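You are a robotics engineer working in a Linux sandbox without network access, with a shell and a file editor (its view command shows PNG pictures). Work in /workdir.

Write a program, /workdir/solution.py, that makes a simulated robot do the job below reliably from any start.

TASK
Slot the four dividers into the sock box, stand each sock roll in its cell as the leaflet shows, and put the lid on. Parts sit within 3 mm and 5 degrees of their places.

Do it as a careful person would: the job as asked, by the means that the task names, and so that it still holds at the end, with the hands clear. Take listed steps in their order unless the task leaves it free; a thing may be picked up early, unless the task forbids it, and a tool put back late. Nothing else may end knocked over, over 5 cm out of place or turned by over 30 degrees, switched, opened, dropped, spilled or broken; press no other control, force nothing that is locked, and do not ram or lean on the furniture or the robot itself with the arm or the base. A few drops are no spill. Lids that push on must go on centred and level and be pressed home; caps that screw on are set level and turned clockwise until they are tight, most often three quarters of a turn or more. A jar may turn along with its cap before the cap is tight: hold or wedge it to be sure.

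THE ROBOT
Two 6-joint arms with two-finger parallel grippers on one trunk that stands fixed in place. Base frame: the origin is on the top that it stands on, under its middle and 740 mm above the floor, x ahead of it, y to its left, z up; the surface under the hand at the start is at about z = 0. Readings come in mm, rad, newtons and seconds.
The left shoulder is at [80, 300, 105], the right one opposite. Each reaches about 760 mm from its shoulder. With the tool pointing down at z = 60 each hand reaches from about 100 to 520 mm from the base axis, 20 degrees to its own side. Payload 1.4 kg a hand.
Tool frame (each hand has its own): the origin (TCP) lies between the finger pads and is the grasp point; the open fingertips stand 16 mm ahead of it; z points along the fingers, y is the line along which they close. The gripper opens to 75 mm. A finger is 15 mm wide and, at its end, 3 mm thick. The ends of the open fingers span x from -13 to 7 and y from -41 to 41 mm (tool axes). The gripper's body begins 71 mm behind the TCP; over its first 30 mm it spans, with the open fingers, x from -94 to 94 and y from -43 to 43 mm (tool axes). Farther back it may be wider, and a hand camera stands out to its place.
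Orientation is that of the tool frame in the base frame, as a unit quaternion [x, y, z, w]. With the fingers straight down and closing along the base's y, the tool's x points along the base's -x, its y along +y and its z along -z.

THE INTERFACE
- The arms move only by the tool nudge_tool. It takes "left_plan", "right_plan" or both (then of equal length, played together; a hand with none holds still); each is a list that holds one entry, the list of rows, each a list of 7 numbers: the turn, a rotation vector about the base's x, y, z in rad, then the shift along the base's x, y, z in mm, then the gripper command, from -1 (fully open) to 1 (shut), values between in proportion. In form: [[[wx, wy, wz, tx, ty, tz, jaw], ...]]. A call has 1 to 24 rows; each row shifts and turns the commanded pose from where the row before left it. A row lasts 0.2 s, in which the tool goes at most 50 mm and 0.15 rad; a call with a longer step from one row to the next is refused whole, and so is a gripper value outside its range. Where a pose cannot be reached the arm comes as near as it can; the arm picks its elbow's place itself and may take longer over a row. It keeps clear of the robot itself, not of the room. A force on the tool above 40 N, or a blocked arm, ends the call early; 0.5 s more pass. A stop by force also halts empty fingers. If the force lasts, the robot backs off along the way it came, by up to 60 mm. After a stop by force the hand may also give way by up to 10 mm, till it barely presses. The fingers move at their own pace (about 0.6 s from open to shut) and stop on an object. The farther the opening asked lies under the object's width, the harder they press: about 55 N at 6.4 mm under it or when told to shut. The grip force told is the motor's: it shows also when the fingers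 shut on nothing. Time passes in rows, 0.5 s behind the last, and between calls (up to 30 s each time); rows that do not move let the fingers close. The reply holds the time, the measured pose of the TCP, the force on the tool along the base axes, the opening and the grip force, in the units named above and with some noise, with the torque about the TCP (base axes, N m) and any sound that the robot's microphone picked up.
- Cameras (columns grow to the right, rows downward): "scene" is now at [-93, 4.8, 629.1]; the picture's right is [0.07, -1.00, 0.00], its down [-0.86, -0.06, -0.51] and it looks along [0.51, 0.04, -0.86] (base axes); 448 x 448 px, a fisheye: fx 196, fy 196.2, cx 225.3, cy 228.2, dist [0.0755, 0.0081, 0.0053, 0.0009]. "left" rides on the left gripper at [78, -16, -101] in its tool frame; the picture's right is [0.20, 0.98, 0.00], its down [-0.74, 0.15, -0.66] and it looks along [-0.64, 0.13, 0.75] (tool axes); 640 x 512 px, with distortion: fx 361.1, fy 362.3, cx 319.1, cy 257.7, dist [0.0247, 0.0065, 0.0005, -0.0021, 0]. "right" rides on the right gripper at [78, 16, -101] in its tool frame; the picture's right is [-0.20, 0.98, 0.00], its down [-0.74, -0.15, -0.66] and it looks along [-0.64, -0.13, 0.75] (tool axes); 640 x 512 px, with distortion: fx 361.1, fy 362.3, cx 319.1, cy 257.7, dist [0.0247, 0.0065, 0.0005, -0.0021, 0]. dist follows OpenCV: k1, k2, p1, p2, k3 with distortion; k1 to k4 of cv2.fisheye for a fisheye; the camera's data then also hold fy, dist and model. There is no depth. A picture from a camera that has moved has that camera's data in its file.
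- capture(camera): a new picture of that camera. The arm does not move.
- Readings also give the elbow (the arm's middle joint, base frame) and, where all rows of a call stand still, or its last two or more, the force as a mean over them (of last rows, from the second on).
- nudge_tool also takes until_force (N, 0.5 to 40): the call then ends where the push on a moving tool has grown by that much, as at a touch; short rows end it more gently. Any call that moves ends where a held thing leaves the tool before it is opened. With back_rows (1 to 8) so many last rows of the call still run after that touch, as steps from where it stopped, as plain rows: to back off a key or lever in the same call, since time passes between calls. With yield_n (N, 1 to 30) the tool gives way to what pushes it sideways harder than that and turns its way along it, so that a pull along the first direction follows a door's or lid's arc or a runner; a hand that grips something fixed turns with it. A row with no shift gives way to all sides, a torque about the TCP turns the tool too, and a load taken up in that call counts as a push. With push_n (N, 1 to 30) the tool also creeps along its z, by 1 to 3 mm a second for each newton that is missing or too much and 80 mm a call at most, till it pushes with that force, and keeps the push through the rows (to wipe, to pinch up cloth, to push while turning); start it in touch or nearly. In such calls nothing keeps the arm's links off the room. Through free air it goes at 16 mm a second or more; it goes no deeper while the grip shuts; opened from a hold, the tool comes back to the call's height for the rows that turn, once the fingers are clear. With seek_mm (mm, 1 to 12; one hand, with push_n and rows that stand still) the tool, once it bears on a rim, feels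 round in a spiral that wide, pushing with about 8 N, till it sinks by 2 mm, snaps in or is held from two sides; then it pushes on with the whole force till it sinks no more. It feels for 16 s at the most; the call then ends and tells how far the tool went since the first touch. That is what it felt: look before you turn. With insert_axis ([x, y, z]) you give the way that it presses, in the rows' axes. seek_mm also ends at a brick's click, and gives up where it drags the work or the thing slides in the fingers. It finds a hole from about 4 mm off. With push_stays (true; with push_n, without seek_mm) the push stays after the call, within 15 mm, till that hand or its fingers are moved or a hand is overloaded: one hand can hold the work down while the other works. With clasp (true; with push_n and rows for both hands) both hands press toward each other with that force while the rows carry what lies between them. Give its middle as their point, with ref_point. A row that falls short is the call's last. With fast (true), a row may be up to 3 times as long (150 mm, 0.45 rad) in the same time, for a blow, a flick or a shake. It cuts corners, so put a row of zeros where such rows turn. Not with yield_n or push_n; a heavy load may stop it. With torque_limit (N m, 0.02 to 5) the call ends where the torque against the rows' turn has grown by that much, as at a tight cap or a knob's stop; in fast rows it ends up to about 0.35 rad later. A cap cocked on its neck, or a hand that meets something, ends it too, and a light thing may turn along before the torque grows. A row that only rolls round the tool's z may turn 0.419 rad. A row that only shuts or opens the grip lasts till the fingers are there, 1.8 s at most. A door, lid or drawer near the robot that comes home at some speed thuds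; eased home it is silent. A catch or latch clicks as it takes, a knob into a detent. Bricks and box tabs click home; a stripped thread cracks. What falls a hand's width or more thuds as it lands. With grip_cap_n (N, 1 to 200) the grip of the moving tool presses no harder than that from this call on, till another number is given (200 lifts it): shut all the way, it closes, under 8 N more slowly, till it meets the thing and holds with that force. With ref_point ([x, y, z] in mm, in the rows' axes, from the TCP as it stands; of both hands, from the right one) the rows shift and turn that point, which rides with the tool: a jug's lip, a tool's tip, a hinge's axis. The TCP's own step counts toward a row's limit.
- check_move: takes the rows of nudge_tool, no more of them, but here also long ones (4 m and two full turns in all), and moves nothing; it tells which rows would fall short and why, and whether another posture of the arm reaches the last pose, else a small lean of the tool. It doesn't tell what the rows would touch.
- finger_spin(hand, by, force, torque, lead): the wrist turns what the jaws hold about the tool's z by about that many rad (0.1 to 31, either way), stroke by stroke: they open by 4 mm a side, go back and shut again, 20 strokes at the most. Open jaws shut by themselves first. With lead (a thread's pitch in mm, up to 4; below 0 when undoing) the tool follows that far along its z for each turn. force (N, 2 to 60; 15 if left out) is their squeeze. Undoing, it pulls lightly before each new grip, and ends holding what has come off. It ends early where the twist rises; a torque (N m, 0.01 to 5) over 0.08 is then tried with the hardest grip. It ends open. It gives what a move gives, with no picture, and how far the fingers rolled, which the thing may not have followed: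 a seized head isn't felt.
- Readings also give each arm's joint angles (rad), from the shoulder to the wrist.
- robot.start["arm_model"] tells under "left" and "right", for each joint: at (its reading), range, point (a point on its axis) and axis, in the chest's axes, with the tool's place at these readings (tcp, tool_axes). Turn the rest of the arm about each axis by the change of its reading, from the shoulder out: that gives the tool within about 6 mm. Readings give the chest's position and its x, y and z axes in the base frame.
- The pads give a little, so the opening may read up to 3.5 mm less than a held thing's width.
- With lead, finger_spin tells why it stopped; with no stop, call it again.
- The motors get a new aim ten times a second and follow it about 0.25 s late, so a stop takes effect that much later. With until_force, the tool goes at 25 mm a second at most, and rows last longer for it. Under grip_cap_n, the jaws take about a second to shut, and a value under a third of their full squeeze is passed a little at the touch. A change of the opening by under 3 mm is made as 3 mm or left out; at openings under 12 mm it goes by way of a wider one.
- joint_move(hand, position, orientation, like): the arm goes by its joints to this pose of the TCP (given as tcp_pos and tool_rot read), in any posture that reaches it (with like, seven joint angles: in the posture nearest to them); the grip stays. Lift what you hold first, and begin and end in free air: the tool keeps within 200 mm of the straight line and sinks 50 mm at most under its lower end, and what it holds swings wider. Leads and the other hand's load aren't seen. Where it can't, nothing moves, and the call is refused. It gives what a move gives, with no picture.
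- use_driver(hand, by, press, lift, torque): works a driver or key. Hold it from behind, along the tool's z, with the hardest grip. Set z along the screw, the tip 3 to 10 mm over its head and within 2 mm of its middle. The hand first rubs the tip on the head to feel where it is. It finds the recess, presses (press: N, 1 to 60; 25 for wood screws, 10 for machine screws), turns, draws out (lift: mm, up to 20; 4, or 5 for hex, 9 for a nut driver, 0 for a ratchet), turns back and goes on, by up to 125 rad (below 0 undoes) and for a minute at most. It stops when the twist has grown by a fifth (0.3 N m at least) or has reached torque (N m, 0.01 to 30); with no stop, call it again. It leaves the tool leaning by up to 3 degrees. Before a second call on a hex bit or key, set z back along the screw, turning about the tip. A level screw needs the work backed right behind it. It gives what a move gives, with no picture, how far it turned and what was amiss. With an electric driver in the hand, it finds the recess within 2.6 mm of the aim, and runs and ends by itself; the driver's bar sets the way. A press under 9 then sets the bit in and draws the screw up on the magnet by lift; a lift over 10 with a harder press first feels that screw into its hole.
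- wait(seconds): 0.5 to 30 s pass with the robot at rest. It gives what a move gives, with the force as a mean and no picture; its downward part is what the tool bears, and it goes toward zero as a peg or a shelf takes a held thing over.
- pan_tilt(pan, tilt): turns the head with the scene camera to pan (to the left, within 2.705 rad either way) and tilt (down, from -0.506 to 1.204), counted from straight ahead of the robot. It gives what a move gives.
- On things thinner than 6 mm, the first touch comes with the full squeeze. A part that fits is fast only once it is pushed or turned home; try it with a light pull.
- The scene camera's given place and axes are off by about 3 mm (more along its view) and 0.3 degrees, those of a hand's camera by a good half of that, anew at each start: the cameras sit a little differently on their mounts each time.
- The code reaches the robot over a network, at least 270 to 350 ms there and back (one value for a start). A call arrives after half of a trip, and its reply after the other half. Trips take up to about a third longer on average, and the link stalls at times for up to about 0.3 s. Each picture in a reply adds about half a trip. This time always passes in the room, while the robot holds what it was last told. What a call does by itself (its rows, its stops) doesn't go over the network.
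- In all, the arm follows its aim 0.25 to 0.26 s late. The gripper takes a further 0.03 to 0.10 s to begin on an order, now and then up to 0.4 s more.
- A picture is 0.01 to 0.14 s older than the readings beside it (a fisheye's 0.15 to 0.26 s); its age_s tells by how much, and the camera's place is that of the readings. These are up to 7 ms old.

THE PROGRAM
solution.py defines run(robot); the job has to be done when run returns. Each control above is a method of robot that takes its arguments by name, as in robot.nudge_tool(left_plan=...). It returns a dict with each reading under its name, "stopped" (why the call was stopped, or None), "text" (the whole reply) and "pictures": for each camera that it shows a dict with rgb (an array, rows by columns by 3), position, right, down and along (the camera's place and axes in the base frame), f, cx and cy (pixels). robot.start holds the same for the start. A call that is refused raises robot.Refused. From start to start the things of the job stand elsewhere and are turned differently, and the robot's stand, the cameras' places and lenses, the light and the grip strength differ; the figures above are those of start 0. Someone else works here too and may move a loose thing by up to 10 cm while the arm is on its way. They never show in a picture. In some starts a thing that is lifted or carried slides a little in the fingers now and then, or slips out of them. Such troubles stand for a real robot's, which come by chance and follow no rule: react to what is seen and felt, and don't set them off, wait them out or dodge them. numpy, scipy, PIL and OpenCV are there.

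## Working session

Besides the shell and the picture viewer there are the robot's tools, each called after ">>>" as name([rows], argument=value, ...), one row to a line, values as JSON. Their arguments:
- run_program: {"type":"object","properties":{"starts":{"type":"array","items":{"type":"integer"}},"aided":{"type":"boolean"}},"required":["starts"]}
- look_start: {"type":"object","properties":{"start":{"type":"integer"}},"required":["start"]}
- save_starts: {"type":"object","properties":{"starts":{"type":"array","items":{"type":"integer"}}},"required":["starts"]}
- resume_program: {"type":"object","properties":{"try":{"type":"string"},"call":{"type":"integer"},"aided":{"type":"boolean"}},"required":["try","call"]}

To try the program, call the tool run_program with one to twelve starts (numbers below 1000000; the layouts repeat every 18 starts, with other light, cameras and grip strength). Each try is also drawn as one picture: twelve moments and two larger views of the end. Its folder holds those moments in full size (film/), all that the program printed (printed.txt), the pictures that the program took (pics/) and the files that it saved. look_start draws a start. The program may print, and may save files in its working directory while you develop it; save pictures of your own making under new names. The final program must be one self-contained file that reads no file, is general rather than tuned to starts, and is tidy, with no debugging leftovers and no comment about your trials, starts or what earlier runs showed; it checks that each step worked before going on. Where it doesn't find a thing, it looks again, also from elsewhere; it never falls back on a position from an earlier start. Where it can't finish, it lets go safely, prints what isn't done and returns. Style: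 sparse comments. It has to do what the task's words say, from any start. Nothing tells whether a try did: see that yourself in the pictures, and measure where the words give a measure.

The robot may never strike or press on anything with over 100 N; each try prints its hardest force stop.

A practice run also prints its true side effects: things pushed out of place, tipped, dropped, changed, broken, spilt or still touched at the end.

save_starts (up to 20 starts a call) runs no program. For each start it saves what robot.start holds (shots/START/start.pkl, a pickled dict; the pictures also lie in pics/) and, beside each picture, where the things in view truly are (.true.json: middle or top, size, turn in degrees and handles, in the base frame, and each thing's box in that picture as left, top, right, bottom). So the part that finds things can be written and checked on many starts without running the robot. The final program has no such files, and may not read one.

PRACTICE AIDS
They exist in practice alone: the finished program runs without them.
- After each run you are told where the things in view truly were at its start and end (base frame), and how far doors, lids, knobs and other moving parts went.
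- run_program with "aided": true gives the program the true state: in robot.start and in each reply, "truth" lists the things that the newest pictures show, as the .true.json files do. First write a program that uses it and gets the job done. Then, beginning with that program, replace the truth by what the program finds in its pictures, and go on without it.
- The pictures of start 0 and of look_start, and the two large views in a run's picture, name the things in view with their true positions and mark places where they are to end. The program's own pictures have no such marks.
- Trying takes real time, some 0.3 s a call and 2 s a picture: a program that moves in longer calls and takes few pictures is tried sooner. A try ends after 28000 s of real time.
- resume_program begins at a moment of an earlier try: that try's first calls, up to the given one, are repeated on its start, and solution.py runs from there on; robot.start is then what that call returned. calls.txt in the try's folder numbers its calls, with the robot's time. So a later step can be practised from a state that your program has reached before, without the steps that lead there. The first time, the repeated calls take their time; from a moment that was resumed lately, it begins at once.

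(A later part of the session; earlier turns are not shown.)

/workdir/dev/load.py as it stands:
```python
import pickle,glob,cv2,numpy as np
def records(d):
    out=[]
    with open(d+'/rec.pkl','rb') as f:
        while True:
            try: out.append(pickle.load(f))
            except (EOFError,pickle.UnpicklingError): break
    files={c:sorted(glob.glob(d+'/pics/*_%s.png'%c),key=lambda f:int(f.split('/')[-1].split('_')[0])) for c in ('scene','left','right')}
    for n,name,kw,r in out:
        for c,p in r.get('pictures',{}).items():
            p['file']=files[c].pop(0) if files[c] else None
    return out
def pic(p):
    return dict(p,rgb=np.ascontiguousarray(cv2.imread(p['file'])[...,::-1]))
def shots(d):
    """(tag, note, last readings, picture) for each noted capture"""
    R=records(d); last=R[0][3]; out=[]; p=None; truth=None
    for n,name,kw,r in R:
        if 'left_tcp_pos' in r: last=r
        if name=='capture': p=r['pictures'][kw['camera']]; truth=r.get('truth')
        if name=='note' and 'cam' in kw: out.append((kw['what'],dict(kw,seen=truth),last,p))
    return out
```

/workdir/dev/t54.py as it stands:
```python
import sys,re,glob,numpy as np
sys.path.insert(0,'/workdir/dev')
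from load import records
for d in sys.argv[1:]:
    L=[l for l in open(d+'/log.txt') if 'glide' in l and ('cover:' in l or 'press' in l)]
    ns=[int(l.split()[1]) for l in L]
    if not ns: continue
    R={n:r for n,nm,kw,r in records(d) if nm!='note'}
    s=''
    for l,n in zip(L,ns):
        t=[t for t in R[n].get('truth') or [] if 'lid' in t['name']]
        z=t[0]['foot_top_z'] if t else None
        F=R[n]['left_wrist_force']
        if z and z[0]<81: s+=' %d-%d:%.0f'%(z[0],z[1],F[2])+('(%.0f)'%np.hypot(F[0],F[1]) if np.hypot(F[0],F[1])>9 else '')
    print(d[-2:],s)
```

>>> run_program(starts=[51,41,52,53,34,56], aided=true)

```text
start 51: the program ran to its end; ended at 1840 s after 886 calls; force stops 0; side effects: none; picture: runs/030_start51/film.png
truly, at the start (base frame, mm): long divider middle [157.0, 405.0, 24.0], turned -86.0 degrees; short divider middle [194.0, 390.0, 32.0], turned -90.0 degrees; long divider middle [336.0, 369.0, 24.0], turned -91.0 degrees; short divider middle [228.0, 390.0, 32.0], turned -90.0 degrees; black sock roll middle [296.0, -205.0, 32.0], turned -151.0 degrees; grey sock roll middle [606.0, -298.0, 32.0], turned 142.0 degrees; white sock roll middle [316.0, -321.0, 32.0], turned 142.0 degrees; blue sock roll middle [460.0, -338.0, 32.0], turned 119.0 degrees; green sock roll middle [460.0, -131.0, 32.0], turned 101.0 degrees; teal sock roll middle [243.0, -108.0, 32.0], turned 99.0 degrees; red sock roll middle [503.0, 113.0, 32.0], turned 26.0 degrees; yellow sock roll middle [26.0, -136.0, 32.0], turned 26.0 degrees; pink sock roll middle [159.0, 70.0, 32.0], turned 161.0 degrees; sock box lid middle [527.0, 430.0, 18.0], turned 100.0 degrees; sock box middle [325.0, 80.0, 40.0], turned -90.0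 degrees; leaflet middle [674.0, 20.0, 133.0], turned -90.0 degrees
truly, at the end (base frame, mm): long divider middle [289.0, 80.0, 30.0], turned 90.0 degrees; short divider middle [326.0, 124.0, 30.0], turned 180.0 degrees; long divider middle [363.0, 80.0, 30.0], turned 90.0 degrees; short divider middle [325.0, 36.0, 30.0], turned 180.0 degrees; black sock roll middle [399.0, 168.0, 38.0], turned -32.0 degrees; grey sock roll middle [399.0, 79.0, 38.0], turned -8.0 degrees; white sock roll middle [400.0, -8.0, 38.0], turned -83.0 degrees; blue sock roll middle [325.0, 169.0, 38.0], turned -61.0 degrees; green sock roll middle [325.0, 81.0, 38.0], turned -125.0 degrees; teal sock roll middle [325.0, -8.0, 38.0], turned 144.0 degrees; red sock roll middle [251.0, 168.0, 38.0], turned 55.0 degrees; yellow sock roll middle [251.0, 80.0, 38.0], turned 131.0 degrees; pink sock roll middle [253.0, -9.0, 38.0], turned 160.0 degrees; sock box lid middle [325.0, 80.0, 92.0], turned 90.0 degrees
checked 14 calls 886

start 41: the program ran to its end; ended at 1534 s after 787 calls; force stops 0; side effects: none; picture: runs/030_start41/film.png
truly, at the start (base frame, mm): long divider middle [132.0, 479.0, 24.0], turned -103.0 degrees; short divider middle [194.0, 490.0, 32.0], turned -90.0 degrees; long divider middle [373.0, 509.0, 24.0], turned -86.0 degrees; short divider middle [228.0, 490.0, 32.0], turned -90.0 degrees; black sock roll middle [490.0, 12.0, 32.0], turned 55.0 degrees; grey sock roll middle [324.0, -44.0, 32.0], turned 80.0 degrees; white sock roll middle [512.0, 174.0, 32.0], turned 68.0 degrees; blue sock roll middle [146.0, -34.0, 32.0], turned -108.0 degrees; green sock roll middle [383.0, -206.0, 32.0], turned -154.0 degrees;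 teal sock roll middle [331.0, -125.0, 32.0], turned 62.0 degrees; red sock roll middle [484.0, -106.0, 32.0], turned 32.0 degrees; yellow sock roll middle [59.0, 156.0, 32.0], turned -88.0 degrees; pink sock roll middle [463.0, -284.0, 32.0], turned 171.0 degrees; sock box lid middle [556.0, 549.0, 18.0], turned 10.0 degrees; sock box middle [325.0, 180.0, 40.0], turned -90.0 degrees; leaflet middle [674.0, 120.0, 133.0], turned -90.0 degrees
truly, at the end (base frame, mm): long divider middle [289.0, 180.0, 30.0], turned 90.0 degrees; short divider middle [326.0, 136.0, 30.0], turned 180.0 degrees; long divider middle [363.0, 180.0, 30.0], turned 90.0 degrees; short divider middle [326.0, 224.0, 30.0], turned -180.0 degrees; black sock roll middle [399.0, 268.0, 38.0], turned 131.0 degrees; grey sock roll middle [400.0, 181.0, 38.0], turned 141.0 degrees; white sock roll middle [400.0, 90.0, 38.0], turned 53.0 degrees; blue sock roll middle [324.0, 268.0, 38.0], turned -79.0 degrees; green sock roll middle [325.0, 179.0, 38.0], turned -20.0 degrees; teal sock roll middle [326.0, 91.0, 38.0], turned 77.0 degrees; red sock roll middle [251.0, 269.0, 38.0], turned 167.0 degrees; yellow sock roll middle [251.0, 180.0, 38.0], turned -43.0 degrees; pink sock roll middle [251.0, 90.0, 38.0], turned -9.0 degrees; sock box lid middle [325.0, 180.0, 92.0], turned -90.0 degrees
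checked 14 calls 787

start 52: the program ran to its end; ended at 747 s after 354 calls; force stops 0; side effects: none; picture: runs/030_start52/film.png
truly, at the start (base frame, mm): long divider middle [532.0, 444.0, 32.0], turned -135.0 degrees; short divider middle [484.0, 492.0, 32.0], turned -135.0 degrees; long divider middle [613.0, 428.0, 24.0], turned -119.0 degrees; short divider middle [508.0, 468.0, 32.0], turned -135.0 degrees; black sock roll middle [108.0, 87.0, 32.0], turned -92.0 degrees; grey sock roll middle [-61.0, -71.0, 32.0], turned -18.0 degrees; white sock roll middle [288.0, -30.0, 32.0], turned 155.0 degrees; blue sock roll middle [364.0, -90.0, 32.0], turned -143.0 degrees; green sock roll middle [221.0, -79.0, 32.0], turned 65.0 degrees; teal sock roll middle [201.0, -198.0, 32.0], turned 18.0 degrees; red sock roll middle [565.0, 136.0, 32.0], turned -159.0 degrees; yellow sock roll middle [20.0, 169.0, 32.0], turned 74.0 degrees; pink sock roll middle [123.0, -160.0, 32.0], turned 179.0 degrees; sock box lid middle [783.0, 250.0, 18.0], turned -20.0 degrees; leaflet middle [498.0, -181.0, 133.0], turned -134.0 degrees; sock box middle [357.0, 180.0, 40.0], turned -135.0 degrees
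truly, at the end (base frame, mm): long divider middle [384.0, 155.0, 30.0], turned -135.0 degrees; short divider middle [327.0, 150.0, 30.0], turned 135.0 degrees; long divider middle [331.0, 207.0, 30.0], turned -135.0 degrees; short divider middle [389.0, 212.0, 30.0], turned 135.0 degrees; black sock roll middle [471.0, 190.0, 38.0], turned -2.0 degrees; grey sock roll middle [-139.0, 13.0, 32.0], turned 28.0 degrees; white sock roll middle [288.0, -30.0, 32.0], turned 155.0 degrees; blue sock roll middle [364.0, -90.0, 32.0], turned -143.0 degrees; green sock roll middle [221.0, -79.0, 32.0], turned 65.0 degrees; teal sock roll middle [201.0, -198.0, 32.0], turned 18.0 degrees; red sock roll middle [565.0, 136.0, 32.0], turned -159.0 degrees; yellow sock roll middle [20.0, 169.0, 32.0], turned 74.0 degrees; pink sock roll middle [123.0, -160.0, 32.0], turned 179.0 degrees; sock box lid middle [783.0, 250.0, 18.0], turned -20.0 degrees; sock box middle [357.0, 180.0, 40.0], turned -135.0 degrees
Setback: left arm stopped: out of reach
Setback: left arm stopped: out of reach
Setback: left arm stopped: out of reach
Setback: left arm stopped: out of reach
Setback: left arm stopped: out of reach
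Setback: left arm stopped: out of reach
GIVEN UP 5
checked 5 calls 354

start 53: the program ran to its end; ended at 1899 s after 1009 calls; force stops 0; side effects: none; picture: runs/030_start53/film.png
truly, at the start (base frame, mm): long divider middle [262.0, 580.0, 32.0], turned -90.0 degrees; short divider middle [194.0, 590.0, 32.0], turned -90.0 degrees; long divider middle [327.0, 594.0, 24.0], turned -91.0 degrees; short divider middle [228.0, 590.0, 32.0], turned -90.0 degrees; black sock roll middle [296.0, -39.0, 32.0], turned -79.0 degrees; grey sock roll middle [218.0, -90.0, 32.0], turned 119.0 degrees; white sock roll middle [502.0, 199.0, 32.0], turned -99.0 degrees; blue sock roll middle [370.0, -199.0, 32.0], turned -148.0 degrees; green sock roll middle [493.0, -82.0, 32.0], turned -79.0 degrees; teal sock roll middle [267.0, 93.0, 32.0], turned 153.0 degrees; red sock roll middle [385.0, 24.0, 32.0], turned -103.0 degrees; yellow sock roll middle [145.0, 239.0, 32.0], turned 23.0 degrees; pink sock roll middle [80.0, 97.0, 32.0], turned -115.0 degrees; sock box lid middle [490.0, 688.0, 18.0], turned -83.0 degrees; sock box middle [325.0, 280.0, 40.0], turned -90.0 degrees; leaflet middle [667.0, 194.0, 133.0], turned -92.0 degrees
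truly, at the end (base frame, mm): long divider middle [290.0, 281.0, 30.0], turned -90.0 degrees; short divider middle [326.0, 326.0, 30.0], turned -180.0 degrees; long divider middle [364.0, 281.0, 30.0], turned 90.0 degrees; short divider middle [327.0, 237.0, 30.0], turned 180.0 degrees; black sock roll middle [399.0, 369.0, 38.0], turned 11.0 degrees; grey sock roll middle [402.0, 280.0, 38.0], turned 180.0 degrees; white sock roll middle [401.0, 191.0, 38.0], turned -129.0 degrees; blue sock roll middle [326.0, 368.0, 38.0], turned -43.0 degrees; green sock roll middle [327.0, 281.0, 38.0], turned -4.0 degrees; teal sock roll middle [326.0, 192.0, 38.0], turned -176.0 degrees; red sock roll middle [253.0, 369.0, 38.0], turned -42.0 degrees; yellow sock roll middle [254.0, 281.0, 38.0], turned 64.0 degrees; pink sock roll middle [252.0, 192.0, 38.0], turned -39.0 degrees; sock box lid middle [327.0, 281.0, 92.0], turned -90.0 degrees
Setback: the yellow roll is not where it was
Setback: the box lid does not go into its place
checked 14 calls 1009

start 34: the program ran to its end; ended at 3085 s after 1407 calls; force stops 0; side effects: none; picture: runs/030_start34/film.png
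truly, at the start (base frame, mm): long divider middle [532.0, 444.0, 32.0], turned -135.0 degrees; short divider middle [484.0, 492.0, 32.0], turned -135.0 degrees; long divider middle [613.0, 428.0, 24.0], turned -119.0 degrees; short divider middle [508.0, 468.0, 32.0], turned -135.0 degrees; black sock roll middle [108.0, 87.0, 32.0], turned -92.0 degrees; grey sock roll middle [-61.0, -71.0, 32.0], turned -18.0 degrees; white sock roll middle [288.0, -30.0, 32.0], turned 155.0 degrees; blue sock roll middle [364.0, -90.0, 32.0], turned -143.0 degrees; green sock roll middle [221.0, -79.0, 32.0], turned 65.0 degrees; teal sock roll middle [201.0, -198.0, 32.0], turned 18.0 degrees; red sock roll middle [565.0, 136.0, 32.0], turned -159.0 degrees; yellow sock roll middle [20.0, 169.0, 32.0], turned 74.0 degrees; pink sock roll middle [123.0, -160.0, 32.0], turned 179.0 degrees; sock box lid middle [783.0, 250.0, 18.0], turned -20.0 degrees; leaflet middle [498.0, -181.0, 133.0], turned -134.0 degrees; sock box middle [357.0, 180.0, 40.0], turned -135.0 degrees
truly, at the end (base frame, mm): long divider middle [384.0, 154.0, 30.0], turned -135.0 degrees; short divider middle [327.0, 149.0, 30.0], turned 135.0 degrees; long divider middle [332.0, 206.0, 30.0], turned -135.0 degrees; short divider middle [389.0, 212.0, 30.0], turned 135.0 degrees; black sock roll middle [471.0, 190.0, 38.0], turned -2.0 degrees; grey sock roll middle [410.0, 126.0, 38.0], turned 103.0 degrees; white sock roll middle [349.0, 65.0, 38.0], turned -159.0 degrees; blue sock roll middle [420.0, 242.0, 38.0], turned -114.0 degrees; green sock roll middle [358.0, 179.0, 38.0], turned 125.0 degrees; teal sock roll middle [295.0, 117.0, 38.0], turned 18.0 degrees; red sock roll middle [368.0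, 294.0, 38.0], turned -159.0 degrees; yellow sock roll middle [305.0, 233.0, 38.0], turned 90.0 degrees; pink sock roll middle [244.0, 169.0, 38.0], turned -151.0 degrees; sock box lid middle [369.0, 148.0, 98.0], turned -130.0 degrees
Setback: the grey roll was not found
Setback: the grey roll was not found
Setback: the grey roll was not found
Setback: no free way for the left arm
Setback: the grey roll was not found
Setback: left arm stopped: out of reach
Setback: left arm stopped: out of reach
Setback: left arm stopped: out of reach
Setback: left arm stopped: out of reach
Setback: the box lid is not where it was
Setback: left arm stopped: stopped in row 3 (left hand): the held thing left the tool; the commanded pose is now the measured one
Setback: box, lid or leaflet not found
Setback: box, lid or leaflet not found
Setback: box, lid or leaflet not found
Setback: box, lid or leaflet not found
GIVEN UP 22
checked 13 calls 1407

start 56: the program ran to its end; ended at 1941 s after 1066 calls; force stops 0; side effects: none; picture: runs/030_start56/film.png
truly, at the start (base frame, mm): long divider middle [329.0, 642.0, 24.0], turned -87.0 degrees; short divider middle [194.0, 590.0, 32.0], turned -90.0 degrees; long divider middle [296.0, 590.0, 32.0], turned -90.0 degrees; short divider middle [228.0, 590.0, 32.0], turned -90.0 degrees; black sock roll middle [126.0, 54.0, 32.0], turned 146.0 degrees; grey sock roll middle [48.0, -146.0, 32.0], turned 95.0 degrees; white sock roll middle [360.0, 61.0, 32.0], turned 29.0 degrees; blue sock roll middle [440.0, -52.0, 32.0], turned -151.0 degrees; green sock roll middle [454.0, 94.0, 32.0], turned 84.0 degrees; teal sock roll middle [488.0, 24.0, 32.0], turned -102.0 degrees; red sock roll middle [283.0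, -167.0, 32.0], turned 86.0 degrees; yellow sock roll middle [114.0, 172.0, 32.0], turned -163.0 degrees; pink sock roll middle [452.0, -188.0, 32.0], turned 161.0 degrees; sock box lid middle [498.0, 611.0, 18.0], turned 85.0 degrees; sock box middle [325.0, 280.0, 40.0], turned -90.0 degrees; leaflet middle [665.0, 238.0, 133.0], turned -90.0 degrees
truly, at the end (base frame, mm): long divider middle [289.0, 281.0, 30.0], turned 90.0 degrees; short divider middle [326.0, 236.0, 30.0], turned 180.0 degrees; long divider middle [363.0, 280.0, 30.0], turned 90.0 degrees; short divider middle [326.0, 325.0, 30.0], turned 180.0 degrees; black sock roll middle [399.0, 368.0, 38.0], turned -109.0 degrees; grey sock roll middle [402.0, 280.0, 38.0], turned -161.0 degrees; white sock roll middle [400.0, 191.0, 38.0], turned 89.0 degrees; blue sock roll middle [326.0, 366.0, 38.0], turned -76.0 degrees; green sock roll middle [326.0, 279.0, 38.0], turned 114.0 degrees; teal sock roll middle [327.0, 192.0, 38.0], turned -117.0 degrees; red sock roll middle [253.0, 368.0, 38.0], turned 162.0 degrees; yellow sock roll middle [253.0, 279.0, 38.0], turned -134.0 degrees; pink sock roll middle [253.0, 192.0, 38.0], turned -94.0 degrees; sock box lid middle [327.0, 281.0, 92.0], turned 90.0 degrees
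Setback: the box lid does not go into its place
checked 14 calls 1066
```

```bash
cd /workdir && for k in 51 41 53 56; do echo == $k; grep -h "sink cover\|CHECK.*lid\|fit cover:" runs/030_start$k/log.txt | sed 's/ sd .*//; s/hits [0-9]* //' | cut -c1-110 | head -16; done; python3 dev/t54.py runs/030_start{51,41,53,56} | cut -c1-420
```

```text
== 51
     fit cover:1459: share 0.92 strain 0.1 d [-0.   0.  -0.3  0.7 -1.1  0.1]
     fit cover:1463: share 0.84 strain 0.0 d [-0.  -0.   0.   0.   0.1 -0. ]
     sink cover:1465 left 2.5 F [ 3.  -3.9  0.9]
     sink cover:1468 left -2.8 F [-4.8  4.6 19.5]
CHECK 882 box lid True [-0.6 -1.   0. ] [-0.   0.1 -0.4]
== 41
     fit cover:1459: share 0.92 strain 0.1 d [ 0.2  0.1 -0.1  0.4 -0.7  0.4]
     fit cover:1463: share 0.84 strain 0.0 d [-0.  -0.  -0.1 -0.1  0.3  0. ]
     sink cover:1465 left 1.8 F [-1.7  0.4  2.4]
     sink cover:1468 left -5.1 F [-8.8  7.6 21.7]
CHECK 783 box lid True [ 0.3 -0.7  0.4] [-0.   0.1 -0.4]
== 53
     fit cover:1459: share 0.96 strain 1.1 d [-0.2 -0.2 -0.7 -3.4 -1.4  1. ]
     fit cover:1463: share 0.92 strain 0.1 d [-0.  -0.  -0.1 -0.5 -0.1  0.1]
     sink cover:1465 left 3.1 F [-1.6 -1.  12.7]
     sink cover:1468 left -1.0 F [-8.1 -6.3 25.9]
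CHECK 589 box lid False [6.6 2.1 3.3] [-0.  -1.6  0.9]
     fit cover:1459: share 0.92 strain 1.1 d [-0.  -0.3 -1.  -3.1 -1.5  0.8]
     fit cover:1463: share 0.95 strain 0.2 d [-0.1 -0.1 -0.3 -0.8  0.2  0.2]
     sink cover:1465 left 3.4 F [-7.3  1.9  3.5]
     sink cover:1468 left -0.9 F [-10.2  -0.6  24.1]
CHECK 636 box lid False [7.9 0.2 3.6] [-0.1 -1.6  0.5]
     fit cover:1459: share 0.92 strain 1.0 d [-0.1 -0.3 -0.6 -3.4 -1.5  0.7]
     fit cover:1463: share 0.95 strain 0.1 d [-0.  -0.1 -0.2 -0.5  0.   0.1]
     sink cover:1465 left 3.2 F [-0.4 -2.6 10.3]
     sink cover:1468 left -1.4 F [-7.9 -4.  25.8]
CHECK 682 box lid False [8.  1.  3.3] [-0.1 -1.6  0.6]
     fit cover:1459: share 0.93 strain 1.3 d [-0.  -0.4 -0.8 -3.7 -1.3  0.8]
== 56
     fit cover:1459: share 0.93 strain 1.4 d [-0.4 -0.3 -0.6 -2.8 -1.6  3.1]
     fit cover:1463: share 0.83 strain 0.1 d [-0.   0.  -0.1 -0.4 -0.1  0.2]
     sink cover:1465 left 3.6 F [-5.1 -0.4 11.6]
     sink cover:1468 left -1.0 F [-2.8 -1.2 26.6]
CHECK 658 box lid False [ 5.4 -0.7  3. ] [-0.1 -1.4  0.2]
     fit cover:1459: share 0.92 strain 1.1 d [-0.2 -0.4 -0.  -3.2 -1.7  1.5]
     fit cover:1463: share 0.80 strain 0.1 d [-0.  -0.  -0.1 -0.4 -0.   0.2]
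     sink cover:1465 left 4.6 F [-2.4 -0.7 18. ]
     sink cover:1468 left -1.3 F [-8.5 -3.7 26.3]
CHECK 701 box lid False [ 5.7 -0.7  3.3] [-0.1 -1.4  0.5]
     fit cover:1459: share 0.92 strain 1.2 d [ 0.  -0.5 -0.5 -3.3 -1.7  1.4]
     fit cover:1463: share 0.84 strain 0.1 d [-0.  -0.  -0.  -0.4 -0.1  0.2]
     sink cover:1465 left 3.7 F [ 1.4 -1.1 12.4]
     sink cover:1468 left -1.4 F [-6.8 -5.9 25.2]
CHECK 743 box lid False [ 6.3 -1.   3.5] [-0.1 -1.5  0.5]
     fit cover:1459: share 0.90 strain 0.7 d [ 0.  -0.3 -0.3 -2.7 -1.5  0.7]
51  78-114:-4 78-114:-1 77-113:-1 76-112:1 76-112:-1 75-112:2 74-112:1 75-111:1 74-112:-4(9) 74-112:-2 74-110:-0 74-110:3 74-109:6 74-109:13 74-109:15 74-109:18 74-109:20
41  79-116:1 77-113:-1 77-113:0 75-112:2 74-112:4 74-111:2 74-112:3 74-112:4 74-111:1 74-109:-2 74-110:5 74-109:0 74-109:10 74-109:16 74-109:18 74-109:22 74-109:23(10) 74-109:22(12)
53  80-116:1 77-115:5 77-115:-0 74-115:11 74-115:13 74-115:14 74-115:17(10) 74-115:10 74-115:9 74-115:4 74-115:6 74-115:13(11) 74-115:12 74-115:18 74-115:19 74-115:26(10) 80-116:3 79-115:-1 77-115:3 77-115:8 74-115:4 74-115:9 74-115:14 74-115:6 74-115:8 74-115:2 74-115:3 74-115:10(9) 74-115:11 74-115:16 74-115:18 74-115:24 74-115:24(10) 80-115:1 80-115:-3 76-115:1 75-115:3 74-115:10 74-115:14 74-115:10 74-115:6 74-11
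56  80-116:-2 75-117:2 75-117:5 75-117:8 74-115:12 74-115:15 74-115:17 74-115:10 74-115:12 74-115:13 74-115:9 74-115:15 74-115:12 74-115:22 74-115:21 74-115:27 80-116:2 78-116:4 77-116:7 76-116:13 76-116:18 74-115:15 74-115:19 74-115:9 74-115:14 74-116:7 74-115:7 74-115:15 74-115:19 74-115:20 74-115:23 74-115:25 74-115:26(9) 80-116:-0 79-115:5 78-115:4 75-115:7 74-115:12 74-115:16 74-115:13(10) 74-115:10 74-115:11 74
```

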